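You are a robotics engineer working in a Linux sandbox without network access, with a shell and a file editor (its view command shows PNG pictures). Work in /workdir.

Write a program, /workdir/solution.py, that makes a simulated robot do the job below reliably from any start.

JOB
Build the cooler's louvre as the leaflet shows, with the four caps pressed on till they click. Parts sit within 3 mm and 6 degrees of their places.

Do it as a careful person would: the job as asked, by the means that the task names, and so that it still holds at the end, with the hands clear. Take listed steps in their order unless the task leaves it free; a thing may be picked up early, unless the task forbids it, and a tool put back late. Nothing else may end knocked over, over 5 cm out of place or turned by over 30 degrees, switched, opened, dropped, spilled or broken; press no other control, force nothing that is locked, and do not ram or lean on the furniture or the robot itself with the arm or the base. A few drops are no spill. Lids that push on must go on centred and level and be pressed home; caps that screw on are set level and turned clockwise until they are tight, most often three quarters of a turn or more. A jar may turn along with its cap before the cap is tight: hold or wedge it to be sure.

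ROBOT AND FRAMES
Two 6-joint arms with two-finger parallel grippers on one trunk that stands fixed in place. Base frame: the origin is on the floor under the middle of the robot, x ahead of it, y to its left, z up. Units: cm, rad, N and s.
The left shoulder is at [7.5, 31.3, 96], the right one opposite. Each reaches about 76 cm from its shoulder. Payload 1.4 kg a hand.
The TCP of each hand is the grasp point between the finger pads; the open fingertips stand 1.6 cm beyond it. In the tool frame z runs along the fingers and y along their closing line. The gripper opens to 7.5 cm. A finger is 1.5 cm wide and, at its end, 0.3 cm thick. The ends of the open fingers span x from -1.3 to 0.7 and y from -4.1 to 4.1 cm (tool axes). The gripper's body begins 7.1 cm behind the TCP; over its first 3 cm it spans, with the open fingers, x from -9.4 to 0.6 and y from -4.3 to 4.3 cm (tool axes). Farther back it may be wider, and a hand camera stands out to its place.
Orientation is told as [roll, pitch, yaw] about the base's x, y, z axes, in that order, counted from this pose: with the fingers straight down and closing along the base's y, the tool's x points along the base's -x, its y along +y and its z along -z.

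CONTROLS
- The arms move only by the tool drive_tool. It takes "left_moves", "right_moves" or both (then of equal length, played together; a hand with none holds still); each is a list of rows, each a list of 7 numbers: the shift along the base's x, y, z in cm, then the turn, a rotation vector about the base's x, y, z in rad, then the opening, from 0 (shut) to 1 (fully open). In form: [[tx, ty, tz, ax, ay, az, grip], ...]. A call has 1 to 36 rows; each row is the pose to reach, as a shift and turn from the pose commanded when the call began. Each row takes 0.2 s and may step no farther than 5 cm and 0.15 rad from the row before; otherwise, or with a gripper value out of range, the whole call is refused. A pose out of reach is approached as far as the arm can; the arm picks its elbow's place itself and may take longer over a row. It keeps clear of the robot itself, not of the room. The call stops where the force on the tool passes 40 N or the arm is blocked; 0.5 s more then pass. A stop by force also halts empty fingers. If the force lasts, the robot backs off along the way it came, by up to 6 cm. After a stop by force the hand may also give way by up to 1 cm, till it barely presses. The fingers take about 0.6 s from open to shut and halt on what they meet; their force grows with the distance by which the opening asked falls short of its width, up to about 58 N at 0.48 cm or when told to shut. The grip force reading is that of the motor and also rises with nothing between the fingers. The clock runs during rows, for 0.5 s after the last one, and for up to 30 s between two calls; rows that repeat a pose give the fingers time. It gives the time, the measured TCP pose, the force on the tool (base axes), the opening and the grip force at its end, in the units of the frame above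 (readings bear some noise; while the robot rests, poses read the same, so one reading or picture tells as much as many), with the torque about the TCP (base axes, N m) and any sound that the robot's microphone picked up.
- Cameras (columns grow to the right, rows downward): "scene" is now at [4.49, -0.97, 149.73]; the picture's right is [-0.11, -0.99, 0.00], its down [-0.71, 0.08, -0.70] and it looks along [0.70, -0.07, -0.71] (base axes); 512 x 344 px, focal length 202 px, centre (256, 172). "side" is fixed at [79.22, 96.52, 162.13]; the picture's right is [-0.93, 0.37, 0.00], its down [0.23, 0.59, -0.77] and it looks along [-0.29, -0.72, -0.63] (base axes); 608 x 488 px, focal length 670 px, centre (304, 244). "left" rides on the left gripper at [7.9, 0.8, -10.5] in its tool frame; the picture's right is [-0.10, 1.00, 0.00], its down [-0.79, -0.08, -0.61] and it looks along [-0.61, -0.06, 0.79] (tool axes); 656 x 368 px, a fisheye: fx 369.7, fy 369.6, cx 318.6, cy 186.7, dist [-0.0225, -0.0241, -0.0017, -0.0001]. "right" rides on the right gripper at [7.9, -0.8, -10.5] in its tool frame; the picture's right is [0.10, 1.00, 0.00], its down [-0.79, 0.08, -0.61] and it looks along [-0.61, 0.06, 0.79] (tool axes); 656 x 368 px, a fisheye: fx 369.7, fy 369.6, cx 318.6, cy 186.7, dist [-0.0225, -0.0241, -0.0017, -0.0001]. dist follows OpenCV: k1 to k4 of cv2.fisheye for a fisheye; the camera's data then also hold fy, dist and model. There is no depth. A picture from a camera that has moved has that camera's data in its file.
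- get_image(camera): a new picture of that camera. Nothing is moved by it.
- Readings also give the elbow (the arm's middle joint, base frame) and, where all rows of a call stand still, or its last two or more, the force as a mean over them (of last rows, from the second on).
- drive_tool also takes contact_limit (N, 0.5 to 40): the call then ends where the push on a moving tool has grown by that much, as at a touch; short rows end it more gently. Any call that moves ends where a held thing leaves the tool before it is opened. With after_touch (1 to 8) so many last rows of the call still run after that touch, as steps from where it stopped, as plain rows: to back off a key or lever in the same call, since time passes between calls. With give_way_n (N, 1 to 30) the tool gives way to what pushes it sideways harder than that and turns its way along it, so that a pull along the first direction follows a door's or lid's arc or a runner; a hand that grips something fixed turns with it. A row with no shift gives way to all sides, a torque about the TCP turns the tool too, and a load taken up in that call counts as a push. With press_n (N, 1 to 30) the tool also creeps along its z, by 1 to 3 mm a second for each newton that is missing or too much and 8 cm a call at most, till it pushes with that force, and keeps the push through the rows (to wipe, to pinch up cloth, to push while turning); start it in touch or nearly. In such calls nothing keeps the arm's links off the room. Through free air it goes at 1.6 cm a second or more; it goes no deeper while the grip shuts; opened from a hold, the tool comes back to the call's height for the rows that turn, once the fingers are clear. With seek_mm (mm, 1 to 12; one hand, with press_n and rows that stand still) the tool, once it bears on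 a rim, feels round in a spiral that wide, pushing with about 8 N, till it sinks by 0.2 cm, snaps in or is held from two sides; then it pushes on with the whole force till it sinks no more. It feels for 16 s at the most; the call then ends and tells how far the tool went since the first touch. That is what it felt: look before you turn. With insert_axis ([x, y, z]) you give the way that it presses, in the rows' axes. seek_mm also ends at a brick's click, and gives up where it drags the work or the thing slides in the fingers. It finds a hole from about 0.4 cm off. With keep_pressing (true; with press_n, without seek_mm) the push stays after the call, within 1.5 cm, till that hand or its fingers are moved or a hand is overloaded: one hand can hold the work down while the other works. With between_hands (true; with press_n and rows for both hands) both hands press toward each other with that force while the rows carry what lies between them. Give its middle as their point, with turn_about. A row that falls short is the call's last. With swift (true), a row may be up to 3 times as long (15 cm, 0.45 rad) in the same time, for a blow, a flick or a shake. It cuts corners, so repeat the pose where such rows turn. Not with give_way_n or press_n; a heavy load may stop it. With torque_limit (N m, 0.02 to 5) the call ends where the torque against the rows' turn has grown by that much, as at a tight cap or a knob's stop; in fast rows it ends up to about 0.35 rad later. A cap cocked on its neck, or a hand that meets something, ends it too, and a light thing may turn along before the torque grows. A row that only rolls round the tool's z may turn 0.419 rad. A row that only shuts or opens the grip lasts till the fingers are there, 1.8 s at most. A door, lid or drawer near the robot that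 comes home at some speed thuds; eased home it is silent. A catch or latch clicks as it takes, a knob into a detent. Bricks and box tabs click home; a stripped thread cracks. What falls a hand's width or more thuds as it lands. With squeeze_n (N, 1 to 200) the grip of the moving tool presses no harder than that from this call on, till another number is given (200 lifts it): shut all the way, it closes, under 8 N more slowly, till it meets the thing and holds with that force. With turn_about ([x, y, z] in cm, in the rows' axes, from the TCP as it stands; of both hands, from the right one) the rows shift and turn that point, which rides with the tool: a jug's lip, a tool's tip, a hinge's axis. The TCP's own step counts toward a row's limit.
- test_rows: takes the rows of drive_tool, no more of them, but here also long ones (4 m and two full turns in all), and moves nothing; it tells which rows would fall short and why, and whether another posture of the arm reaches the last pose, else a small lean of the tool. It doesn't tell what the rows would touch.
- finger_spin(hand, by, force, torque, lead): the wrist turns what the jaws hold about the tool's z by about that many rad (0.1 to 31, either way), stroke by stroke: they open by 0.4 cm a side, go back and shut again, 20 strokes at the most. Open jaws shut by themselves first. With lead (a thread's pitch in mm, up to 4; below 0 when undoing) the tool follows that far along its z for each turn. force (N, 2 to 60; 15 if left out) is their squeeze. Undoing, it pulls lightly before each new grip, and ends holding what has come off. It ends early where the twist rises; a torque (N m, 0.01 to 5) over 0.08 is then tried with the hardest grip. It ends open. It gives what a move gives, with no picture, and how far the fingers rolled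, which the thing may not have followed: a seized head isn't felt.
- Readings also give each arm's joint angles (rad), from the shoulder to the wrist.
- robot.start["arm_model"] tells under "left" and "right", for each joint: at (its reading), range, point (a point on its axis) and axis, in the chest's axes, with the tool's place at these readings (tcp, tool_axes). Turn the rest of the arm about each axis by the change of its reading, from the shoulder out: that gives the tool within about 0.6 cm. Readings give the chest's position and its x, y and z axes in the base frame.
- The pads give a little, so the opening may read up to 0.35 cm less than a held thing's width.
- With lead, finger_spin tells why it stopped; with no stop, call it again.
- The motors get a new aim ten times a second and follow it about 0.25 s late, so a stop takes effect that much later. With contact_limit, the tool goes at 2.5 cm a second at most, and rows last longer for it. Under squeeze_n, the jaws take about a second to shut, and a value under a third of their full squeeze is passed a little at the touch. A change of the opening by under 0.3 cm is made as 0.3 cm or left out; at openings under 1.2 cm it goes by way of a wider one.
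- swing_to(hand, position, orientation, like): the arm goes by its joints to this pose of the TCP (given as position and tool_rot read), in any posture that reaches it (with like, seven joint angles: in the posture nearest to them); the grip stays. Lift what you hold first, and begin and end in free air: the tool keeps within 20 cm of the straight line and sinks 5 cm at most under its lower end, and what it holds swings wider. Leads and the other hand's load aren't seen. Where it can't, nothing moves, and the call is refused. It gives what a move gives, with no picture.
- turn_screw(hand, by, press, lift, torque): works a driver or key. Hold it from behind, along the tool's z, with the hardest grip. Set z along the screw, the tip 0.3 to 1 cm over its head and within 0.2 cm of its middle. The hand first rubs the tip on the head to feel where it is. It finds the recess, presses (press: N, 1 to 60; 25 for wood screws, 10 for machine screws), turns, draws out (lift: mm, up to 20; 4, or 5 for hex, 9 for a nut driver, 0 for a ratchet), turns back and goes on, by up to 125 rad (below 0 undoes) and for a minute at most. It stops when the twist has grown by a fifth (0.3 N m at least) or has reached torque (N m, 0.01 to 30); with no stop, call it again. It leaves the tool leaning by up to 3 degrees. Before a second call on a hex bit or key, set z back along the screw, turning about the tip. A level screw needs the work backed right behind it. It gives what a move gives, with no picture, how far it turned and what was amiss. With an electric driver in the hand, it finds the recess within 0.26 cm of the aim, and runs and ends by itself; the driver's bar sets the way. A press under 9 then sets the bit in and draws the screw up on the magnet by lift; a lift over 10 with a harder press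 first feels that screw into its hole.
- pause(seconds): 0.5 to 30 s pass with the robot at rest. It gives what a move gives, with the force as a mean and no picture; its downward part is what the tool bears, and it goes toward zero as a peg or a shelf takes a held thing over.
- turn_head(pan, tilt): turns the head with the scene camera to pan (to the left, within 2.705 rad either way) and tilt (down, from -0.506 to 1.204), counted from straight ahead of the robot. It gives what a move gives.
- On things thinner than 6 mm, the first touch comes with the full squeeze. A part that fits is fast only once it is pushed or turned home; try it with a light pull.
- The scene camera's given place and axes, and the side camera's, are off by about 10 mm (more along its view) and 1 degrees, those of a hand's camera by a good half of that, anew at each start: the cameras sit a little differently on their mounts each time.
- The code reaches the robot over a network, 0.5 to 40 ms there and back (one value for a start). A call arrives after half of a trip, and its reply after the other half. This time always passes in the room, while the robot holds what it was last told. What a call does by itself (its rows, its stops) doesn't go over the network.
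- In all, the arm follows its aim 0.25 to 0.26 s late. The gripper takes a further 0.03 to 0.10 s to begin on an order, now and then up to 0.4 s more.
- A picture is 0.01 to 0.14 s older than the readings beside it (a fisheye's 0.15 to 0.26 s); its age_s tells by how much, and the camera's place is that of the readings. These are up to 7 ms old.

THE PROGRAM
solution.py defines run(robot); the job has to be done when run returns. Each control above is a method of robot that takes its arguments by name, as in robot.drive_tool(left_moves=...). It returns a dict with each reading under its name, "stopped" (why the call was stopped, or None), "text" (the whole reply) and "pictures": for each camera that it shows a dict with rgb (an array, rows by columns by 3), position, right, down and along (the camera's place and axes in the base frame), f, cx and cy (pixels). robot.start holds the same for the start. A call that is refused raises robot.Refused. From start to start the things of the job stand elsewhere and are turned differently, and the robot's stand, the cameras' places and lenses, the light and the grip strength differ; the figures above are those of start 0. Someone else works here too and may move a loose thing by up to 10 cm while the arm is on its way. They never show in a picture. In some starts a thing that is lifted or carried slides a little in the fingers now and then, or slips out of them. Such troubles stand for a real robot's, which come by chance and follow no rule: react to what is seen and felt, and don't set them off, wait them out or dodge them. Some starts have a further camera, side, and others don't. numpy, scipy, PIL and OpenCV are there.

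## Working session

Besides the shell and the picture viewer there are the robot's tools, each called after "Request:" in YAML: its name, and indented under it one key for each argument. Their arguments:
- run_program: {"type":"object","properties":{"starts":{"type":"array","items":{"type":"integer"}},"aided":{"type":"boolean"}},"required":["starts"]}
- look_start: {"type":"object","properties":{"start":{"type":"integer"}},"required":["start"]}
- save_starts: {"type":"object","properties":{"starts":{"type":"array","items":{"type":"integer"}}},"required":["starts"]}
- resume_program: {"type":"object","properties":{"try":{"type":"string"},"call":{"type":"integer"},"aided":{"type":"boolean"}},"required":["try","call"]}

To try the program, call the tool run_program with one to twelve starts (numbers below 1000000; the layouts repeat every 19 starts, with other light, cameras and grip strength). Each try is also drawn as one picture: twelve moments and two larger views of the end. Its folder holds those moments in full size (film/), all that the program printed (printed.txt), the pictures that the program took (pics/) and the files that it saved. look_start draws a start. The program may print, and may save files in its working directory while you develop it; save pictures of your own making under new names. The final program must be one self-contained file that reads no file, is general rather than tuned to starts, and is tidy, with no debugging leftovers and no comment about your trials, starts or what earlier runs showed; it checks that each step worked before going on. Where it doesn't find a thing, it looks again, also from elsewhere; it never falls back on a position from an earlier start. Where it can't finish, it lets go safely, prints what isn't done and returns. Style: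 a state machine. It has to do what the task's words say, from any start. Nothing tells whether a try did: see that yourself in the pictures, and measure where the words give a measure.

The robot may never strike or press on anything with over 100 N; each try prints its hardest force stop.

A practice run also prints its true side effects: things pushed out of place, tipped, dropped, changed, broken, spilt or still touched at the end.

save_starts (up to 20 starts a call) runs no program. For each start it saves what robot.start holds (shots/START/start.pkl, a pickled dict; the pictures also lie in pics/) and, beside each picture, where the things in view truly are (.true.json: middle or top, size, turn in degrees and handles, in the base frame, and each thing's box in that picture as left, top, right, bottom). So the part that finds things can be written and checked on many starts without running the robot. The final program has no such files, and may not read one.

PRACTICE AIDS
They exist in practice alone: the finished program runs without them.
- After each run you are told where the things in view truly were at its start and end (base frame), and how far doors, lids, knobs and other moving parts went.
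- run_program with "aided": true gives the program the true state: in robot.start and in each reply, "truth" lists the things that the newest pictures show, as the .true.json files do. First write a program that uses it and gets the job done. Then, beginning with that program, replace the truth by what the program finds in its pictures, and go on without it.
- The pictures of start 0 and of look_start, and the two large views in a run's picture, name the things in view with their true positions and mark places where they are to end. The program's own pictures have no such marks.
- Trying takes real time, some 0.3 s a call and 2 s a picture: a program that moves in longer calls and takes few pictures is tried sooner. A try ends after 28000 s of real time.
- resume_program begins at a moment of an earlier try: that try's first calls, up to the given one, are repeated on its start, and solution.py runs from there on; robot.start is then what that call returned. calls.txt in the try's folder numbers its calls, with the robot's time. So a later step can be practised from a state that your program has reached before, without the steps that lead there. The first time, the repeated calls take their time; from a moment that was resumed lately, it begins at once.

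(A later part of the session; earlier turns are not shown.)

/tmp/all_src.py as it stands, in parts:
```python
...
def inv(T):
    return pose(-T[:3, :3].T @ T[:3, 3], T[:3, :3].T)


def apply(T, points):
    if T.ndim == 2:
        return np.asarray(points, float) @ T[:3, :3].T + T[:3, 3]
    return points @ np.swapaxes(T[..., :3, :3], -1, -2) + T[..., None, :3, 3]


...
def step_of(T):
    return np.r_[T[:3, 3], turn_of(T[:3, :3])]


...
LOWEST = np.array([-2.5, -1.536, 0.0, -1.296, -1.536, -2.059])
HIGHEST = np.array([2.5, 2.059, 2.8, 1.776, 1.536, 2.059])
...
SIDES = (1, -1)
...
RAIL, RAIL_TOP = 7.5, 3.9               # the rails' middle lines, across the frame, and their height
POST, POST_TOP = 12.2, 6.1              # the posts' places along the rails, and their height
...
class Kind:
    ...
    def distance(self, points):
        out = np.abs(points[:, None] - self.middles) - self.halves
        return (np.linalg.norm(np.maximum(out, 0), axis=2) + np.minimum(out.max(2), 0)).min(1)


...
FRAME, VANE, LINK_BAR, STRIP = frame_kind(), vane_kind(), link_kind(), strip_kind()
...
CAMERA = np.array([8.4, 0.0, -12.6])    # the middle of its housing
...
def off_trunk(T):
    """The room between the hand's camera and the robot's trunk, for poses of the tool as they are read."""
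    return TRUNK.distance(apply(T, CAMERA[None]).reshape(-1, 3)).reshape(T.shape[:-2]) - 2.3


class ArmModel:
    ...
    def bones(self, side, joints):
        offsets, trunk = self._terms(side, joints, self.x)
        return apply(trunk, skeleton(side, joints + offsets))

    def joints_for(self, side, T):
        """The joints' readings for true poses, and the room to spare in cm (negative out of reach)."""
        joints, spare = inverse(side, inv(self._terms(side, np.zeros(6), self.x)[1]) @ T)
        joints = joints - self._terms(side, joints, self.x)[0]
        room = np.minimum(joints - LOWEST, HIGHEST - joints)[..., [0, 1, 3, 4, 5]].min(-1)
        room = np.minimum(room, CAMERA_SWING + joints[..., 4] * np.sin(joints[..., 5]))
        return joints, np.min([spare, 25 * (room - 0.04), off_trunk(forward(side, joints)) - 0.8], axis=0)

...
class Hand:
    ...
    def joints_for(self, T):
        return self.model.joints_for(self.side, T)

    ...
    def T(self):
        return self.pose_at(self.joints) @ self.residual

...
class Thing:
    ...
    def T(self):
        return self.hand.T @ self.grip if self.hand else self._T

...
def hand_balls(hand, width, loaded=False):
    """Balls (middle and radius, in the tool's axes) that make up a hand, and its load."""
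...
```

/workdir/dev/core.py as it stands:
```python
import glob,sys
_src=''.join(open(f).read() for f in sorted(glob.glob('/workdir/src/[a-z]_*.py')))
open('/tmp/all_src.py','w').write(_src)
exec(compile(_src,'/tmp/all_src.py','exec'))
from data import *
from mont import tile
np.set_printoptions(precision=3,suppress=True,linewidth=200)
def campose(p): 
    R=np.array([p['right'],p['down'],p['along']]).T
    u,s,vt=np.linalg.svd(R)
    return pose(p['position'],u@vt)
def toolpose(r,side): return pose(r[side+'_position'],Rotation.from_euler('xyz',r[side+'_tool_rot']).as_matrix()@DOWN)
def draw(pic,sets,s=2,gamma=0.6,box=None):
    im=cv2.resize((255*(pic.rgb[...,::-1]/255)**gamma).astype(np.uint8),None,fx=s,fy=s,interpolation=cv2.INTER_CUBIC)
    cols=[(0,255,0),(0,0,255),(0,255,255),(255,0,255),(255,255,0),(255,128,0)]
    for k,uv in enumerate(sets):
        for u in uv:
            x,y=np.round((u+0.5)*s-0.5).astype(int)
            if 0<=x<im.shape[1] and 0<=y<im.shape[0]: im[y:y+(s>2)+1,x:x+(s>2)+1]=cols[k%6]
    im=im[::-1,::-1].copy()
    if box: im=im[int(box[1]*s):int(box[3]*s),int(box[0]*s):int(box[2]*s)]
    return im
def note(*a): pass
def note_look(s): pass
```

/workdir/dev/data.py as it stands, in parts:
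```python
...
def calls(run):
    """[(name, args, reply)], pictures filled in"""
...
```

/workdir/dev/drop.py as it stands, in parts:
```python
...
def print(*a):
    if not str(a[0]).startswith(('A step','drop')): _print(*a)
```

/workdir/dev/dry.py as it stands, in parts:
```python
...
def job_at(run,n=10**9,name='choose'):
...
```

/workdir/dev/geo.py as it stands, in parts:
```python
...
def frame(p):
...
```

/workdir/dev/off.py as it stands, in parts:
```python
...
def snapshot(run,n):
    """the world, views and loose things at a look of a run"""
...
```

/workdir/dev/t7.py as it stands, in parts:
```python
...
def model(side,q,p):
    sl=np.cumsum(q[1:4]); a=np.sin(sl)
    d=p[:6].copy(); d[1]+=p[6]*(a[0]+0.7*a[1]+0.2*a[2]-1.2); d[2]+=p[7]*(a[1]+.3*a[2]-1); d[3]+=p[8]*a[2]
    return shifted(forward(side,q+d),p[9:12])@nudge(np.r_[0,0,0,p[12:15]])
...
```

View /tmp/m.png

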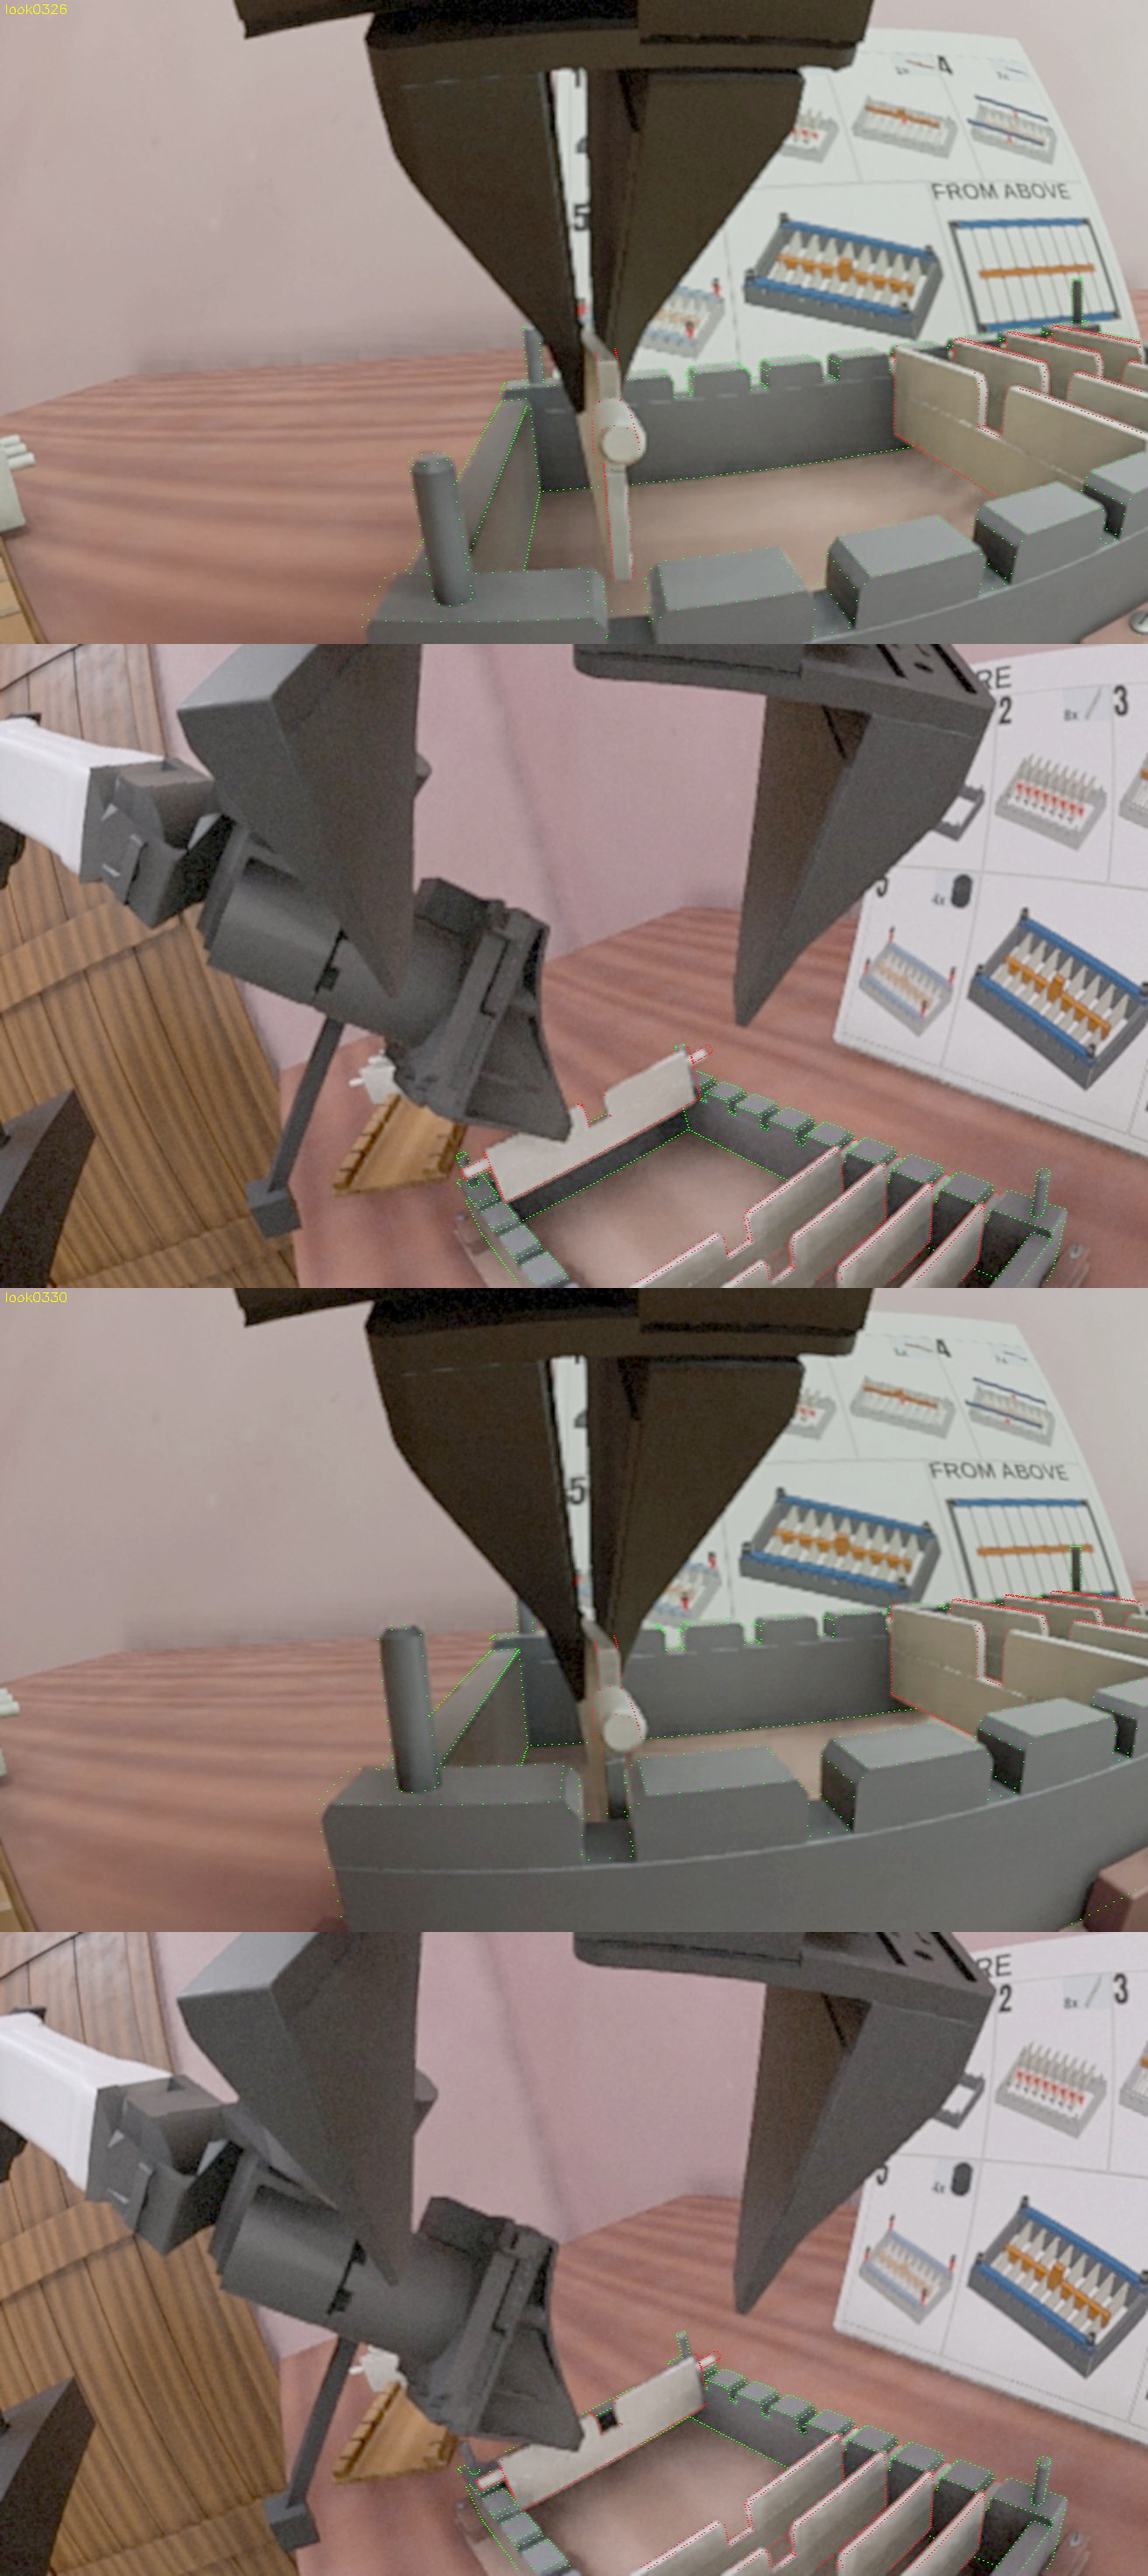

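```bash
cd /workdir && cat src/j_plan.py
```

```text
# ---------------------------------------------------------------- keeping clear

def finger_points():
    depths = np.r_[np.arange(1.6, -2.6, -0.5), np.arange(-3.0, -6.1, -0.6)]
    backs, thicks = (np.interp(-depths, -FINGER[:, 0], FINGER[:, k]) for k in (1, 2))
    return np.vstack([np.vstack([grid(np.linspace(back, FRONT, int((FRONT - back) / (0.7 if z > -3 else 1.4)) + 2), [0, thick], [z]),
                                 grid([FRONT], np.arange(0.6, thick, 0.6), [z])])
                      for z, back, thick in zip(depths, backs, thicks)])


FINGER_POINTS = finger_points()
CARRIAGE_POINTS = np.vstack([grid([FRONT], span(4.2, 0.7), [-5.9, -6.6, -7.3, -8.0]), grid([-0.3], span(4.2, 0.7), [-5.9])])
BODY_BALLS = np.vstack([grid(np.linspace(-8.6, -0.2, 5), np.linspace(-3.5, 3.5, 5), [-7.9, -9.4], [1.0]),
                        grid([-9.3, 0.5], [-4.2, 4.2], [-7.2], [0.2]), grid([-4.4], [0], [-12, -15, -18], [4.0]),
                        [(2.0, 0, -12.5, 1.5), (4.8, 0.4, -12.5, 1.5), (8.4, 0.8, -12.6, 1.85), (7.9, 0.8, -10.6, 1.0)]])
PARKING = (-25, 27, 99, 0)
FAR = 4.0                               # distances beyond this are all alike
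EASY, HARD = 2.5, 4.0                   # costs of a grip


def hand_balls(hand, width, loaded=False):
    """Balls (middle and radius, in the tool's axes) that make up a hand, and its load."""
    points = [(FINGER_POINTS + EY * width / 2) * [1, s, 1] for s in SIDES] + [CARRIAGE_POINTS]
    if loaded and hand.load:
        points.append(apply(hand.load.grip, hand.load.kind.skin))
    body = BODY_BALLS * [1, 1 if hand.side == "left" else -1, 1, 1]
    return np.vstack([body, np.pad(np.vstack(points), ((0, 0), (0, 1)))])


def clearance(world, tools, balls, skip=(), sunk=0.0):
    """For each pose of the tool, the least distance from its balls to the table (as if sunk) and what stands on it."""
    points, radii = apply(tools, balls[:, :3]), balls[:, 3]
    apart = np.minimum(points[..., 2] - world.table + sunk, world.bench.off_leaflet(points, world.table))
    for thing in world.things:
        if not thing.hand and thing not in skip:
            local, hull = apply(inv(thing.T), points), thing.kind.hull
            near = np.maximum(hull[0] - local, local - hull[-1]).max(-1) - radii < FAR
            if near.any():
                apart[near] = np.minimum(apart[near], thing.kind.distance(local[near]))
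    return np.minimum((apart - radii).min(-1), FAR)


def arm_balls(hand, joints, width):
    """Middles and radii of balls along a whole arm, for each row of joints."""
    balls = hand_balls(hand, width, True)
    balls = np.vstack([balls[:len(BODY_BALLS)], balls[len(BODY_BALLS)::5]])
    bones = hand.model.bones(hand.side, joints)
    along = np.concatenate([np.linspace(bones[:, k], bones[:, k + 1], n, axis=1) for k, n in enumerate((5, 7, 3))], 1)
    return np.concatenate([along, apply(hand.pose_at(joints), balls[:, :3])], 1), np.r_[np.full(15, 4.5), balls[:, 3]]


def arms_apart(hand, joints, width, other, other_joints):
    """For each row of joints, the distance to the other arm in any of its postures."""
    points, radii = arm_balls(hand, joints, width)
    others, other_radii = arm_balls(other, np.atleast_2d(other_joints), other.width)
    gaps = cdist(points.reshape(-1, 3), others.reshape(-1, 3)) - np.tile(other_radii, len(others))
    return (gaps.min(1).reshape(len(joints), -1) - radii).min(1)


def lookout(hand, heading, radius, height, tilt):
    """A pose by its heading (positive toward the other arm), radius, height and outward tilt."""
    rot = about(2, heading * DEG * (1 if hand.side == "right" else -1))
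    T = pose(BASES[hand.side] * [1, 1, 0] + rot @ [radius, 0, height], rot @ about(1, -tilt * DEG) @ DOWN)
    return hand.pose_at(inverse(hand.side, T)[0])


def route(world, hand, T, width):
    """Joint stations by which a hand gets to T with the most room, and by how much that room falls short."""
    def raised(T, rise, back):
        inward = unit((BASES[hand.side] - T[:3, 3]) * [1, 1, 0])
        return np.clip(hand.joints_for(shifted(T, rise * EZ + back * inward))[0], LOWEST + [0, 0, 0.3, 0.1, 0.1, 0.1], HIGHEST - 0.1)

    other, balls = world.other(hand), hand_balls(hand, width, True)
    start, goal = hand.T, hand.joints_for(T)[0]
    detours = [[]] + [[raised(end, rise, back) for end in ends]
                      for rise, back in ((4, 0), (8, 1), (13, 3), (8, 10), (16, 12)) for ends in ([T], [start], [start, T])]
    aside = hand.joints_for(lookout(hand, *PARKING))[0]
    detours += [[aside], [raised(start, 8, 10), aside, raised(T, 8, 10)]]
    best = -np.inf, []
    for via in detours:
        stations = np.array([hand.joints, *via, goal])
        joints = np.vstack([np.linspace(a, b, int(np.abs(b - a) @ [22, 22, 14, 9, 9, 6]) + 2) for a, b in zip(stations, stations[1:])])
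        tools = hand.pose_at(joints)
        room = np.min([clearance(world, tools, balls), arms_apart(hand, joints, width, other, other.joints) - 3.5,
                       off_trunk(forward(hand.side, joints))], axis=0)
        wanted = [room[k] - 0.3 + 0.25 * np.linalg.norm(tools[:, :3, 3] - tools[k, :3, 3], axis=1) for k in (0, -1)]
        spare = (room - np.minimum(np.minimum(*wanted), 2.5)).min()
        if spare > best[0] + 0.05:
            best = spare, via
        if spare >= 0:
            break
    return best[1], -best[0]


# ---------------------------------------------------------------- grips

class Grip:
    """A way to hold a thing: T is the tool's pose in its axes, with the fingers' lowest point at `tip`.

    width: the width held; opening: the opening on the way there;
    release: how high over its seat it is let go, or None if it can't be seated with this grip;
    way: the tool's shift, in its own axes, for each cm that it rises from the grip, at a slant from the vertical;
    dip: how much lower it aims as the fingers shut; lying: the thing's pose in the axes in which all this is told."""

    def __init__(self, tip, yaw, lean, tilt, width, opening, cost, release=0.0, slant=0.0, dip=0.0, lying=np.eye(4)):
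        rot = about(1, -tilt * DEG) @ DOWN
        place = [-(rot @ [tilt / 85, 0, 1.6])[0], 0, -(FINGER_END @ rot[2]).min()]
        self.T = inv(lying) @ pose(tip, about(2, yaw * DEG) @ about(0, lean * DEG)) @ pose(place, rot)
        self.width, self.opening, self.cost = width, opening, cost
        self.release, self.lean, self.dip = release, lean, dip
        self.way = (lying @ self.T)[:3, :3].T @ about(2, yaw * DEG) @ [0, -np.tan(slant * DEG), 1]


def turns(count):
    return np.array([level((0, 0, 0), 2 * np.pi * k / count) for k in range(count)])


def leaning_grip(x, lean, tilt, width, lying=np.eye(4)):
    """For a thing at the end of the arm's reach: one fingertip on the table beside it, the other high on its wall."""
    sin, cos = np.sin(abs(lean) * DEG), np.cos(lean * DEG)
    opening = (width + 0.35) * cos + 1.4 * sin + 0.35
    tip = (x, -np.sign(lean) * (width / 2 + 0.35 - opening / 2 * cos), 0.22 + opening / 2 * sin)
    return Grip(tip, 0, lean, tilt, width, opening, 3 + (lean / 10) ** 2 + abs(x) / 4, None, dip=0.55, lying=lying)


class Handling:
    """How a kind of thing is held and set in.

    alike: the turns that leave it the same; above: how high over a grip the fingertips are free of it;
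    entry: how high over its seat it is lined up; drop: how far it comes straight down to there;
    marks: its points that have to meet the seat, within the tolerance; slack: how far along it a grip may be off."""

    def __init__(self, grips, alike, above, entry, drop, marks, tolerance, slack=0.0):
        self.grips, self.alike, self.above, self.entry, self.drop = grips, alike, above, entry, drop
        self.marks, self.tolerance, self.slack = np.array(marks, float), tolerance, slack


HANDLING = {
    VANE: Handling([Grip((0, -back, 1.5), 90, 0, tilt, 0.3, 2.0, abs(tilt - 25) / 25 + abs(back - 2.6) / 2)
                    for back in (2.6, 3.6, -2.6) for tilt in range(-10, 51, 5)],
                   turns(2), 2.6, 2.7, 1.5, [(0, s * 6.6, 0) for s in SIDES], 0.06, slack=0.5),
    LINK_BAR: Handling([Grip((0, 0.2, 2.8), 90, 0, tilt, 1.9, 3.6, abs(tilt - 25) / 25) for tilt in range(-10, 51, 5)],
                       turns(2), 2.4, 1.1, 2.6, [(s * 9.8, 0, 0) for s in SIDES], 0.04),
    STRIP: Handling([Grip((x, 0, 0.25), 0, 0, tilt, 1.4, 3.0, abs(tilt) / 40 + abs(x) / 4, 0.5)
                     for x in span(5.6, 1.4) for tilt in range(-30, 31, 10)] +
                    [Grip((x, s * 0.41, -0.09), 0, s * 35, tilt, 1.72, 2.7, 0.8 + abs(tilt) / 30 + abs(x) / 4, 1.2, s * 27, 0.15)
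                     for x in span(5.6, 1.4) for s in SIDES for tilt in range(-30, 31, 10)],
                    np.vstack([turns(2), turns(2) @ pose(EZ, about(0, np.pi))]), 2.0, 2.5, 1.0, [(s * POST, 0, 0) for s in SIDES], 0.04, slack=0.2),
    CAP: Handling([Grip((0, 0, 0.45 + tilt / 250), 0, 0, tilt, 1.6, 3.2, abs(tilt - 20) / 25, 0.6)
                   for tilt in (*range(0, 50, 5), 48, 51, 54)] +
                  [leaning_grip(0.12, s * lean, tilt, 1.6) for s in SIDES for lean in (10, 20) for tilt in range(42, 61, 2)],
                  turns(72), 1.8, 1.5, 1.0, [(0, 0, 0)], 0.035)}


def bar_grips(places, height, width, lying, release):
    """Grips across a bar on the table, at these places along it."""
    return [leaning_grip(x, lean, tilt, width, lying) if lean else
            Grip((x, 0, height), 0, 0, tilt, width, width + 1.6, 1 + abs(tilt) / 40 + abs(x) / 4, release, lying=lying)
            for x in places for tilt in (-20, 0, 20, 35, 50) for lean in span(24 * (tilt < 30), 12)]


def slanting_grip(tilt):
    """Across a cap and aslant to its axis, with the fingertips clear of the table whether it stands or lies."""
    grip = Grip((0, 0, 0), 0, 0, tilt, 1.6, 3.2, 1.5 + abs(tilt % 90 - 45) / 25, None, dip=0.1)
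    toward = np.sign(grip.T[:3, 2]) * [1, 0, 1]
    grip.T = shifted(grip.T, 0.8 * EZ + toward * (0.55 - (apply(grip.T, FINGER_END) * toward).max(0)))
    grip.way = -toward @ grip.T[:3, :3]
    return grip


ON_SIDE, ON_FACE = pose(rot=about(0, np.pi / 2)), pose(rot=about(1, np.pi / 2))
# For fallen things: further grips, and the angles from which they drop back into their right stance.
SPARE_GRIPS = {
    VANE: [Grip((1.7, y, z), s * 90, 0, tilt, 3.4, opening, 6 + z - opening + abs(tilt - 15) / 25, dip=max(z + 0.4, 0), lying=ON_FACE)
           for y in (2.6, -2.6) for z, opening in ((-0.7, 4.5), (0.0, 4.5), (0.1, 3.9)) for s in SIDES for tilt in (0, 15, 30, 45)],
    LINK_BAR: [Grip((0, y, -0.35), yaw, 0, tilt, 1.9, 3.6, 1 + abs(tilt) / 40, lying=ON_SIDE)
               for y, yaw, tilts in ((-3.35, -90, range(-40, 41, 5)), (-3.8, 90, range(20, 51, 10))) for tilt in tilts] +
              bar_grips([-8.4, -5.6, 5.6, 8.4], 0.3, 2.0, pose((0, 1.0, 0.6)) @ ON_SIDE, None),
    STRIP: bar_grips(span(11.6, 2.9), 0.25, 1.4, np.eye(4), 0.5) + bar_grips(span(11.6, 2.9), 0.7, 1.0, pose((0, 0.5, 0.7)) @ ON_SIDE, None),
    CAP: [slanting_grip(tilt + more) for tilt in (45, 135, 225, 315) for more in span(15, 7.5)]}
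TIPPING = {VANE: (60, 95, 120), LINK_BAR: (14,), STRIP: (30,), CAP: (20,)}


class Place:
    """Where a thing can be set down: one of the frame's seats, or a spot to leave it for a while.
    Let go there, it comes to rest at the place `settled`."""

    def __init__(self, kind, T, seat=False, settled=None):
        self.kind, self.T, self.seat, self.settled = kind, T, seat, settled or self

    def tipped(self, angle):
        """The place with the thing rolled about its pins or an edge of its foot; on the table, it drops on the nearest side."""
        def rolled(angle):
            return self.T @ pose(pivot, turn(axis * angle * DEG)) @ pose(-pivot)

        pivot, axis = (PIN * EZ, EY) if self.kind is VANE else (-np.sign(angle) * self.kind.hull[-1, 1] * EY, EX)
        if self.seat:
            return Place(self.kind, rolled(angle), True, self)
        rise = self.T[2, 3] + 0.2 - apply(rolled(angle), self.kind.hull)[:, 2].min()
        settled = self if abs(angle) < 45 else Place(self.kind, rolled(np.sign(angle) * 90))
        return Place(self.kind, shifted(rolled(angle), rise * EZ), False, settled)


def lying_at(place, things):
    return [thing for thing in things if gap(thing.T, place.T) < 2.2]


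def stance(world, hand, kind, T, grip, skip, putting=None):
    """For a grip of a thing at T, to be taken or put there: the cost (inf if it can't be had) and the thing's best turn."""
    alike, seating = HANDLING[kind].alike, putting is not None and putting.seat
    if seating and grip.release is None:
        return np.inf, alike[0]
    tools = shifted(T @ alike @ grip.T, (grip.release if seating else 0) * EZ)
    joints, room = hand.joints_for(tools)
    room = np.minimum(room, hand.joints_for(shifted(tools, 5 * EZ))[1] + 0.3)
    reaching = 2 * ramp(room, 3.0, 0.4) ** 2 + 4 * ramp(room, 0.7, 0.15) + 0.3 * (joints[:, 4:] ** 2).sum(1)
    from_above = (tools[:, 2, :3] @ unit(grip.way) > 0.64) | (putting is not None)
    body_up = tools[:, 2, 0] < 0.55
    able, costs = np.nonzero((room > 0.15) & from_above & body_up)[0], np.full(len(alike), np.inf)
    able = able[::len(able) // 20 + 1]
    if len(able):
        balls = hand_balls(hand, grip.opening if putting is None else grip.width + 0.9)
        free = np.minimum(*(clearance(world, tools[able] @ pose(rise * grip.way), balls, skip) for rise in (0, 1.5)))
        costs[able] = np.where(free > 0.1, reaching[able] + 2 * ramp(free, 1.0, 0.1) ** 2, np.inf)
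    return costs.min(), alike[costs.argmin()]


class Move:
    """A hand takes a thing, turned by `taken` to suit the arm, with a grip, and carries it to a place."""

    def __init__(self, cost, hand, thing, grip, taken, place, sweeps=False):
        self.cost, self.hand, self.thing, self.grip, self.taken, self.place = cost, hand, thing, grip, taken, place
        self.sweeps, self.origin = sweeps, None


class Planner:
    """Finds the cheapest way to bring one of some things to a place, at once or by way of a spot."""

    def __init__(self, world, shunned, fallen=None):
        self.world, self.shunned, self.fallen, self.known = world, shunned, fallen, {}
        self.grips = {kind: handling.grips + SPARE_GRIPS.get(kind, []) * bool(fallen) for kind, handling in HANDLING.items()}

    def stance(self, hand, grip, what, putting=False):
        """The cost of a grip and its best turn; `what` is a thing or a place."""
        key = hand, grip, what, putting
            skip = [self.fallen] + (lying_at(what, self.world.all(what.kind)) if putting else [what])
            self.known[key] = stance(self.world, hand, what.kind, what.T, grip, skip, what if putting else None)

    def cost(self, hand, grip):
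        return grip.cost + 1.5 * self.shunned.count((hand, grip))

    def direct(self, thing, place):
        move, least = None, np.inf
        for grip in sorted(self.grips[thing.kind], key=lambda grip: grip.cost):
            for hand in self.world.hands:
                cost = self.cost(hand, grip) + (place.settled is not place)
                if cost < least:
                    cost += self.stance(hand, grip, thing)[0]
                if cost < least:
                    cost += self.stance(hand, grip, place, True)[0]
                if cost < least:
                    move, least = Move(cost, hand, thing, grip, self.stance(hand, grip, thing)[1], place), cost
        return move

    def by_way_of(self, things, spots, places):
        """The first of two moves."""
        moves = []
        for spot in spots:
            first = cheapest(self.direct(thing, spot) for thing in things)
            second = first and cheapest(self.direct(spot.settled, place) for place in places)
            if second:
                first.cost += second.cost + (0.3 if spot.seat else 2)
                moves.append(first)
        return cheapest(moves)

    def sweeping(self, cap):
        """A move that takes a loose strip, to sweep a cap with, and puts it back."""
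        grips, ways, moves = HANDLING[STRIP].grips, lanes(self.world, cap), []
        for strip in self.world.all(STRIP):
            for hand in self.world.hands * (not strip.seated):
                costs = np.array([self.cost(hand, grip) + self.stance(hand, grip, strip)[0] for grip in grips])
                stroke = best_stroke(self.world, hand, strip, cap, ways, np.array([grip.T for grip in grips]), costs)
                if stroke:
                    grip = grips[stroke.hold]
                    moves.append(Move(stroke.cost, hand, strip, grip, self.stance(hand, grip, strip)[1], Place(STRIP, strip.T), True))
                    moves[-1].stroke = stroke  #D
        return cheapest(moves)


def cheapest(moves):
    return min((move for move in moves if move and np.isfinite(move.cost)), key=lambda move: move.cost, default=None)


def elbow_room(world, kind, T, skip=()):
    """How far a thing at T would stand from the table's edge and from all else."""
    points = apply(T, kind.skin)
    if kind is CAP:
        points = T[:3, 3] + 0.8 * (turns(16)[:, :3, 0] + EZ / 2)
    return min(on_map(world.bench.inside, points).min(), on_map(world.bench.leaflet, points).min(),
               *(t.kind.distance(apply(inv(t.T), points)).min() for t in world.things if not t.hand and t not in skip))


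def vacant(world, place, thing):
    """Whether no part but this one is in the way at a place."""
    points = apply(place.T, place.kind.skin)
    return all(other.kind.distance(apply(inv(other.T), points)).min() > 0.5
               for other in world.things if other.kind in HANDLING and other is not thing)


def rest_spots(world):
    return [Place(STRIP, rest.T @ pose([0, s * 2.7, STRIP.foot])) for rest in world.all(REST) for s in SIDES]


def table_spots(world, kind, most=14, skip=()):
    """Free places on the table between the arms, the roomiest first and well apart."""
    rooms = {}
    for x, y, yaw in grid(np.arange(32, 62, 1.5), span(36, 2), [0] if kind is CAP else np.arange(4) * np.pi / 4):
        T = world.resting(kind, (x, y), yaw)
        room = elbow_room(world, kind, T, skip)
        if room > 2.0:
            rooms[Place(kind, T)] = min(room, 5.0) - abs(y) / 15 - abs(x - 44) / 15
    spots = []
    for spot in sorted(rooms, key=rooms.get, reverse=True):
        if len(spots) < most and all(np.linalg.norm(step_of(inv(spot.T) @ s.T) * [1, 1, 1, 6, 6, 6]) > 3.5 for s in spots):
            spots.append(spot)
    return spots


# ---------------------------------------------------------------- where to watch from

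WATCH_TURNS = np.array([about(2, yaw * DEG) @ about(1, -tilt * DEG) @ about(2, roll * DEG) @ DOWN
                        for yaw, tilt, roll in grid(span(120, 15), np.arange(-20, 71, 10), span(90, 30))])
WATCH_BEARING = unit(np.array([-0.42, 0.0, 1.0]))       # in the tool's axes, between the picture's edge and the fingers


def sharpness(lines, axis, ends):
    """What cameras tell of a thing's place, by their lines of sight: much across its axis, less (ends) along it."""
    across = unit(np.cross(lines, axis))
    along = np.cross(unit(lines), across)
    outer = across[..., None] * across[..., None, :] + ends * along[..., None] * along[..., None, :]
    return outer / (lines ** 2).sum(-1)[..., None, None]


def hidden(world, hand, tool, thing):
    """Whether other things hide much of a thing from a hand's camera, with the tool at that pose."""
    eye, points = apply(tool, hand.mount[:3, 3]), apply(thing.T, thing.kind.shape.core)
    return np.any([other.kind.shape.hides(apply(inv(other.T), eye), apply(inv(other.T), points), 0.1)
                   for other in world.things if other.kind.shape and other is not thing], 0).mean() > 0.3


def watching_pose(world, hand, points, work=None):
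    """A pose from which a hand's camera sees the points well. If the other hand is to carry its load
    through the poses `work`: across that hand's line of sight, and clear of it."""
    middle, other = points.mean(0), world.other(hand)
    worker = work is not None and other
    busy = worker.joints_for(work)[0] if worker else other.joints
    tools = np.vstack([poses(middle - WATCH_TURNS @ (hand.mount[:3, 3] + distance * WATCH_BEARING), WATCH_TURNS)
                       for distance in (21, 25, 30, 36, 45, 55)] + [hand.T[None]])
    joints, room = hand.joints_for(tools)
    eyes = apply(tools, hand.mount[None, :3, 3])[:, 0]
    worth = ramp(unit(eyes - middle)[:, 2], 0.15, 0.4) * np.exp(-0.1 * (joints[:, 4:] ** 2).sum(1))
    worth *= (room > 1.0) & (np.abs(joints[:, 0]) < 1.35)
    hiding = [(FRAME.shape, world.frame.T)]
    if worker:
        axis = (work[0] @ worker.load.grip)[:3, :3] @ worker.load.kind.axis
        told = sharpness(middle - eyes, axis, 0.4) + sharpness(middle - apply(work[0], worker.mount[:3, 3]), axis, 0.04)
        worth /= np.sqrt(np.diagonal(np.linalg.inv(told + 1e-7 * np.eye(3)), axis1=1, axis2=2) @ [1, 1, 0.3])
        hiding += [(shape, work[0] @ pose(EY * s * worker.width / 2)) for s, shape in zip(SIDES, FINGER_SHAPES)]
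        hiding += [(CARRIAGE_SHAPE, work[0]), (BODY_SHAPE, work[0])]
    else:
        worth /= np.linalg.norm(middle - eyes, axis=1)
        hiding += [(t.kind.shape, t.T) for t in world.things
                   if t.kind in (STRIP, LINK_BAR) and t.kind.distance(apply(inv(t.T), middle[None]))[0] > 0.3]
    worth[-1] *= 1.15
    best, found, balls = 0.0, None, hand_balls(hand, FULL)
    for n in np.argsort(-worth)[:900]:
        if worth[n] <= best:
            break
        seen = apply(inv(tools[n] @ hand.mount), points)
        free = hand.first_view.free(hand.first_view.picture.project(seen)) & (seen[:, 2] > 1)
        free &= (world.bench.off_leaflet(np.linspace(eyes[n], points, 20, endpoint=False), world.table) > 0).all(0)
        for shape, place in hiding:
            free &= ~shape.hides(apply(inv(place), eyes[n]), apply(inv(place), points), 0.0)
        if worth[n] * free.mean() ** 1.5 > best and clearance(world, tools[n:n + 1], balls)[0] > 3 \
                and arms_apart(hand, joints[n:n + 1], FULL, other, busy)[0] > 8 and route(world, hand, tools[n], FULL)[1] < 0.3:
            best, found = worth[n] * free.mean() ** 1.5, tools[n]
    return found
```

```bash
cd /workdir/dev && cat off.py && cat t72.py
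```

```text
"""offline stand-ins"""
from core import *
class FakeRobot:
    def __init__(s,start): s.start=start
def survey_world(s):
    st=pickle.load(open(f'/workdir/shots/{s}/start.pkl','rb')); W=World(FakeRobot(st)); H=dict(zip(('left','right'),W.hands)); views=[]
    for d in load(survey(s)):
        h=H[d['side']]; h.take(d['read']); views.append(View(h,d['pic']))
    for h in W.hands: h.take(st)
    return W,views
def show(obs,s=1.5,**k):
    ims=[]
    for v in obs.views:
        ims.append(draw(v.picture,[x.pixels(x.outline(obs.fit.sights,1500)[0]) for x in obs.fit.sights if x.used and x.picture is v.picture],s=s,**k))
    return ims
def run_world(run,upto=None):
    L=calls(run); W=World(FakeRobot(L[0][2])); H=dict(zip(('left','right'),W.hands)); views=[]
    for name,kw,r in L[1:upto]:
        if name=='drive_tool':
            for side,h in H.items():
                if side+'_moves' in kw: h.take(r)
        if name=='get_image': views.append(View(H[kw['camera']],r['pictures'][kw['camera']]))
    for h in W.hands: h.take(L[0][2])
    return W,views
def ready(s):
    import os
    f=f'/tmp/r{s}.pkl'
    if os.path.exists(f): return pickle.load(open(f,'rb'))
    if s>18: W,V=run_world(f'../runs/009_start{s}'); V=V[:4]+V[8:12]
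    else: W,V=survey_world(s)
    for h in W.hands: h.calibrate([h.first_view]+[v for v in V if v.hand is h][:2])
    for h in W.hands:
        vs=[v for v in V if v.hand is h]
        for v in vs: v.tool=h.pose_at(v.joints)
        find_frame(W,vs)
    anchor(W,V); anchor(W,V)
    tr=truth(s%19); t=tr['louvre frame'][0]; G=level([*t['centre'][:2],t['foot_top_z'][0]],t['yaw']*DEG)
    if G[:3,0]@W.frame.T[:3,0]<0: G=G@HALF_TURN
    G=G@inv(W.frame.T)
    for v in V: v.picture._responses={}; v.picture._likeness={}
    for h in W.hands: h.first_view=None; h.robot=None; h.reply=None
    W.frame.kind=None; pickle.dump((W,V,G,tr),open(f,'wb'))
    return W,V,G,tr
def get(s):
    W,V,G,tr=ready(s); W.frame.kind=FRAME; return W,V,G,tr
_CALLS={}
def snapshot(run,n):
    """the world, views and loose things at a look of a run"""
    run=f'/workdir/runs/{run}'
    if run not in _CALLS: _CALLS[run]=calls(run),pickle.load(open(run+'/snaps.pkl','rb'))
    L,S=_CALLS[run]; s=S[n]; W=World(FakeRobot(L[0][2])); H=dict(zip(('left','right'),W.hands)); W.hands[0].model.x=s['model'].copy()
    for h,d in zip(W.hands,s['hands']): h.__dict__.update(d)
    K={k.name:k for k in (FRAME,VANE,LINK_BAR,STRIP,CAP,STAND,REST)}; T=[]
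    for name,P,side,grip,known,seated in s['things']:
        t=Thing(K[name],P,Place(K[name],P,True) if seated else None); t.hand=H.get(side); t.grip=grip; T.append(t)
        if t.hand: t.hand.load=t
        if known: W.things.append(t)
    W.frame=W.all(FRAME)[0]
    V=[View(H[side],L[n-len(s['views'])+1+k][2]['pictures'][side]) for k,side in enumerate(s['views'])]
    return W,V,{T[i]:sg for i,sg in s['loose']}
def looks(run): return sorted(pickle.load(open(f'/workdir/runs/{run}/snaps.pkl','rb')))
from dry import *
def tell(m): return m and f"{m.hand.side} cost {m.cost:.1f} grip {np.degrees(np.arctan2(m.grip.T[0,2],-m.grip.T[2,2])):.0f} fingers {((m.thing.T@m.taken@m.grip.T)[:3,2]).round(1)} to {m.place.T[:3,3].round(0)} z {m.place.T[:3,2].round(1)} {m.place.seat}"
for a in sys.argv[1:]:
    run,n=a.split(':'); J=job_at(run.replace('_','_start'),int(n)); cap=J.world.all(CAP)[-1]; cap.fallen=True
    t0=time.time(); J.choose(); m=J.move; print(a,tell(m),'%.0fs'%(time.time()-t0),flush=True); up=m.place.settled.T; cap.place=m.place
    for k in (1,2,10,25,40,47):
        cap.T=up@CAP_STANCES[k]
        for _ in range(3):
            t0=time.time(); m=J.righting(cap); print('  ',k,cap.T[:3,2].round(1),tell(m),'%.0fs'%(time.time()-t0),flush=True)
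            if not m or m.place.T[2,2]>.9: break
            cap.T=m.place.settled.T
```

```bash
cd /workdir/dev && cat dry.py | head -40; cat > t75.py <<'E'
from dry import *
J=job_at('037_start193',306); W=J.world
W2,V,loose=snapshot('037_start193',330); t=list(loose)[0]; h=t.hand
print('grip',step_of(t.grip).round(2))
W2.bench=W.bench
balls=hand_balls(h,0.3)
P=apply(inv(W2.frame.T)@h.T,balls[:,:3]); d=FRAME.distance(P)-balls[:,3]
for k in np.argsort(d)[:6]: print(balls[k].round(2),P[k].round(2),d[k].round(2))
print('post in tool',[apply(inv(h.T)@W2.frame.T,np.array([a*POST,b*RAIL,POST_TOP])).round(1) for a in SIDES for b in SIDES])
print('joints',h.joints.round(2),LOWEST.round(2),HIGHEST.round(2), h.joints_for(h.T)[1], off_trunk(h.read))
for o in W2.things:
    if o is not t:
        d=o.kind.distance(apply(inv(o.T)@h.T,balls[:,:3]))-balls[:,3]; print(o.kind.name,d.min().round(2),balls[d.argmin()].round(1))
print('table',(apply(h.T,balls[:,:3])[:,2]-balls[:,3]-W2.table).min())
E
python3 t75.py; sed -n '326,331p' ../runs/037_start193/calls.txt | cut -c1-400
```

```text
"""the world after a run's survey, by replay (cached in /workdir/keep)"""
from off import *
import os,time
KINDS=(FRAME,VANE,LINK_BAR,STRIP,CAP,STAND,REST,LOUVRE)
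class P(pickle.Pickler):
    def persistent_id(s,o): return o.name if isinstance(o,Kind) else None
class U(pickle.Unpickler):
    def persistent_load(s,n): return {k.name:k for k in KINDS}[n]
class Replay:
    class Refused(Exception): pass
    def __init__(s,run): s.L=calls(f'/workdir/runs/{run}'); s.start=s.L[0][2]; s.n=0
    def call(s,**kw): s.n+=1; return s.L[s.n][2]
    drive_tool=get_image=call
def surveyed(run):
    J=Job(Replay(run)); J.survey(); W=J.world
    for h in W.hands: h.robot=h.reply=None; h.first_view.picture._responses={}; h.first_view.picture._likeness={}
    with open(f"/workdir/keep/L{int(run.split('start')[1])%19}.pkl",'wb') as f: P(f).dump(W)
    return W
def layout(k): return U(open(f'/workdir/keep/L{k}.pkl','rb')).load()
def job(W):
    J=Job.__new__(Job); J.world=W; J.shunned=[]; J.seats=seats(W); J.move=None; J.troubles=J.strokes=J.searches=0; return J
def job_at(run,n=10**9,name='choose'):
    import io,core
    kept,jobs=pickle.load(open(f'/workdir/runs/{run}/jobs.pkl','rb')); K={k.name:k for k in KINDS}
    class V(pickle.Unpickler):
        def persistent_load(s,p):
            if p[0]=='kind': return K[p[1]]
            if p[0]=='grip': return HANDLING[K[p[1]]].grips[p[2]]
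            if p[0]=='class': return getattr(core,p[1])
            if p[0]=='bench': b=Bench.__new__(Bench); b.__dict__.update(kept[p[1]]); return b
    J=V(io.BytesIO(jobs[max(k for k in jobs if k[1]==name and k[0]<=n)])).load()
    for h,g in zip(J.world.hands,layout(0).hands): h.first_view=g.first_view
    return J
def old_job(run,n):
    W,V,_=snapshot(run,n); R=Job(Replay(run)); R.survey(); W.bench=R.world.bench; J=job(W); J.seats=R.seats
    for t in W.things:
        if t.seated: t.place=min((s for s in J.seats if s.kind is t.kind),key=lambda s:np.linalg.norm((s.T-t.T)[:3,3]))
    return J
if __name__=='__main__':
  for a in sys.argv[1:]:
grip [ 0.07 -0.44  4.72  1.79 -1.7  -0.79]
[ 0.68  1.83 -3.6   0.  ] [-11.48  -6.52   7.25] 1.41
[ 0.68  1.58 -3.    0.  ] [-11.25  -6.06   6.85] 1.51
[ 0.68  2.08 -4.2   0.  ] [-11.7   -6.97   7.66] 1.59
[ 0.68  1.95 -4.2   0.  ] [-11.57  -6.97   7.66] 1.61
[ 0.68  1.35 -3.6   0.  ] [-10.99  -6.49   7.26] 1.63
[ 0.68  1.35 -3.    0.  ] [-11.02  -6.05   6.85] 1.64
post in tool [array([ -6.9, -22.6,   6.6]), array([  3.2, -21.7,  -4.5]), array([-7.9,  1.7,  7.5]), array([ 2.2,  2.6, -3.5])]
joints [-0.74  1.01  0.95  0.49  0.46  0.53] [-2.5  -1.54  0.   -1.3  -1.54 -2.06] [2.5  2.06 2.8  1.78 1.54 2.06] 5.722476155468932 15.274041913384547
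frame 1.41 [ 0.7  1.8 -3.6  0. ]
vane 13.14 [ 0.7 -4.2 -5.9  0. ]
vane 10.59 [ 0.7 -4.2 -5.9  0. ]
vane 8.2 [ 0.7 -4.2 -5.9  0. ]
vane 23.71 [-0.3  4.2 -5.9  0. ]
vane 26.4 [-0.3  4.2 -5.9  0. ]
vane 29.12 [-0.3  4.2 -5.9  0. ]
keeper strip 29.05 [-0.3 -4.2 -5.9  0. ]
keeper strip 26.36 [ 0.7 -4.2 -5.9  0. ]
cap 8.53 [  8.4   0.8 -12.6   1.8]
cap 33.07 [-0.3 -4.2 -5.9  0. ]
cap 26.7 [ 0.7 -4.2 -5.9  0. ]
cap 35.11 [ 0.5 -4.2 -7.2  0.2]
link bar 37.22 [ 0.5 -4.2 -7.2  0.2]
vane 15.78 [ 0.7 -4.2 -5.9  0. ]
vane stand 11.65 [ 0.7  4.2 -5.9  0. ]
strip rest 31.09 [ 0.7 -4.2 -5.9  0. ]
table 4.357809243726635
326 740.5 s get_image
327 745.0 s drive_tool
328 746.6 s drive_tool
329 746.6 s get_image
330 746.7 s get_image
331 752.9 s drive_tool
```

```bash
cd /workdir/dev && ls ../runs/037_start193/film; cat >> t75.py <<'E'
print('camera',apply(h.T,CAMERA),W2.table, 'bones',h.model.bones(h.side,h.joints).round(1))
print([ (o.kind.name,o.T[:3,3].round(1)) for o in W2.things])
L=calls('/workdir/runs/037_start193')
for n in (324,327,328): print(L[n][2]['text'][:900]); print(np.round(L[n][1]['left_moves'][-1],3))
E
python3 t75.py | tail -n +26 | cut -c1-1200
```

```text
00_0s.png
01_86s.png
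02_130s.png
03_224s.png
04_319s.png
05_502s.png
06_697s.png
07_1013s.png
08_1191s.png
09_1474s.png
10_1727s.png
11_2083s.png
strip rest 31.09 [ 0.7 -4.2 -5.9  0. ]
table 4.357809243726635
camera [37.587 -5.767 82.382] 74.15136219827691 bones [[  6.   28.2  96.2]
 [ 22.6  13.1 110. ]
 [ 39.8  -2.6 100.3]
 [ 43.4  -5.8  94.6]]
[('frame', array([ 54.7, -16.7,  74.8])), ('vane', array([ 54. , -23.6,  75.5])), ('vane', array([ 54.3, -20.8,  75.5])), ('vane', array([ 54.6, -18.1,  75.5])), ('vane', array([56. , -7.2, 76.9])), ('vane', array([54.5, 22. , 74.8])), ('vane', array([56.1, 24.3, 74.8])), ('vane', array([57.8, 26.5, 74.8])), ('keeper strip', array([ 56.2, -49.2,  75.4])), ('keeper strip', array([ 51. , -47.9,  75.4])), ('cap', array([ 40.1, -13.5,  74.2])), ('cap', array([ 64. , -39.4,  74.2])), ('cap', array([ 45.6, -36.7,  74.2])), ('cap', array([ 36.3, -44. ,  74.2])), ('link bar', array([ 40.6, -57.1,  74.2])), ('vane', array([ 53.7, -26.4,  75.5])), ('vane stand', array([52. , 18.6, 74.2])), ('strip rest', array([ 53.6, -48.6,  74.2]))]
time_s: 740.5
left_position: [53.43, -5.93, 81.31]
left_tool_rot: [-0.007, -0.792, -0.044]
left_wrist_force: [-0.4, 0.0, -0.3]
left_torque: [0.03, 0.01, -0.03]
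left_width: 0.24
left_grip_force: 29.6
left_joint angles: [0.742, 0.995, 0.0, 1.157, 0.326, 2.039, 0.529]
left_elbow: [23.81, 13.72, 110.4]
right_position: [47.95, -23.19, 94.08]
right_tool_rot: [0.394, -0.576, 0.684]
right_wrist_force: [-0.4, 0.2, 0.6]
right_torque: [0.0, 0.01, 0.01]
right_width: 7.49
right_grip_force: 0.0
right_joint angles: [-0.026, 0.559, 0.0, 1.321, 1.094, 0.904, -0.77]
right_elbow: [22.0, -30.4, 118.4]
left joints allow a turn about the tool's z of: [2.618, -1.396]
chest position: [0.0, 0.0, 96.0]
chest axes: [[1.0, 0.0, 0.0], [0.0, 1.0, 0.0], [0.0, 0.0, 1.0]]
[-0.019  0.084  0.009  0.006  0.011  0.018  0.   ]
time_s: 745.0
left_position: [53.41, -5.93, 80.18]
left_tool_rot: [-0.019, -0.796, -0.039]
left_wrist_force: [0.0, -0.2, -0.1]
left_torque: [0.0, 0.05, 0.02]
left_width: 0.24
left_grip_force: 29.0
left_joint angles: [0.74, 1.007, 0.0, 1.185, 0.278, 2.033, 0.531]
left_elbow: [23.9, 13.61, 110.11]
right_position: [47.95, -23.19, 94.08]
right_tool_rot: [0.394, -0.576, 0.684]
right_wrist_force: [0.1, 0.5, -0.6]
right_torque: [0.0, -0.01, -0.01]
right_width: 7.49
right_grip_force: 0.1
right_joint angles: [-0.026, 0.559, 0.0, 1.321, 1.094, 0.904, -0.77]
right_elbow: [22.0, -30.4, 118.4]
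left joints allow a turn about the tool's z of: [2.618, -1.396]
chest position: [0.0, 0.0, 96.0]
chest axes: [[1.0, 0.0, 0.0], [0.0, 1.0, 0.0], [0.0, 0.0, 1.0]]
[-0.007 -0.004 -0.924 -0.004 -0.004 -0.006  0.   ]
time_s: 746.6
left_position: [53.56, -6.16, 79.84]
left_tool_rot: [-0.031, -0.806, -0.03]
left_wrist_force: [0.0, -1.5, 1.1]
left_torque: [0.03, -0.09, -0.02]
left_width: 0.24
left_grip_force: 28.8
left_joint angles: [0.742, 1.014, 0.0, 1.19, 0.251, 2.035, 0.531]
left_elbow: [23.99, 13.5, 109.89]
right_position: [47.95, -23.19, 94.08]
right_tool_rot: [0.394, -0.576, 0.684]
right_wrist_force: [-0.6, -0.6, -0.7]
right_torque: [-0.02, 0.0, 0.0]
right_width: 7.49
right_grip_force: 0.1
right_joint angles: [-0.026, 0.559, 0.0, 1.321, 1.094, 0.904, -0.77]
right_elbow: [22.0, -30.4, 118.4]
left joints allow a turn about the tool's z of: [2.618, -1.396]
chest position: [0.0, 0.0, 96.0]
chest axes: [[1.0, 0.0, 0.0], [0.0, 1.0, 0.0], [0.0, 0.0, 1.0]]
[ 0.002 -0.002 -0.948 -0.    -0.     0.     0.   ]
```

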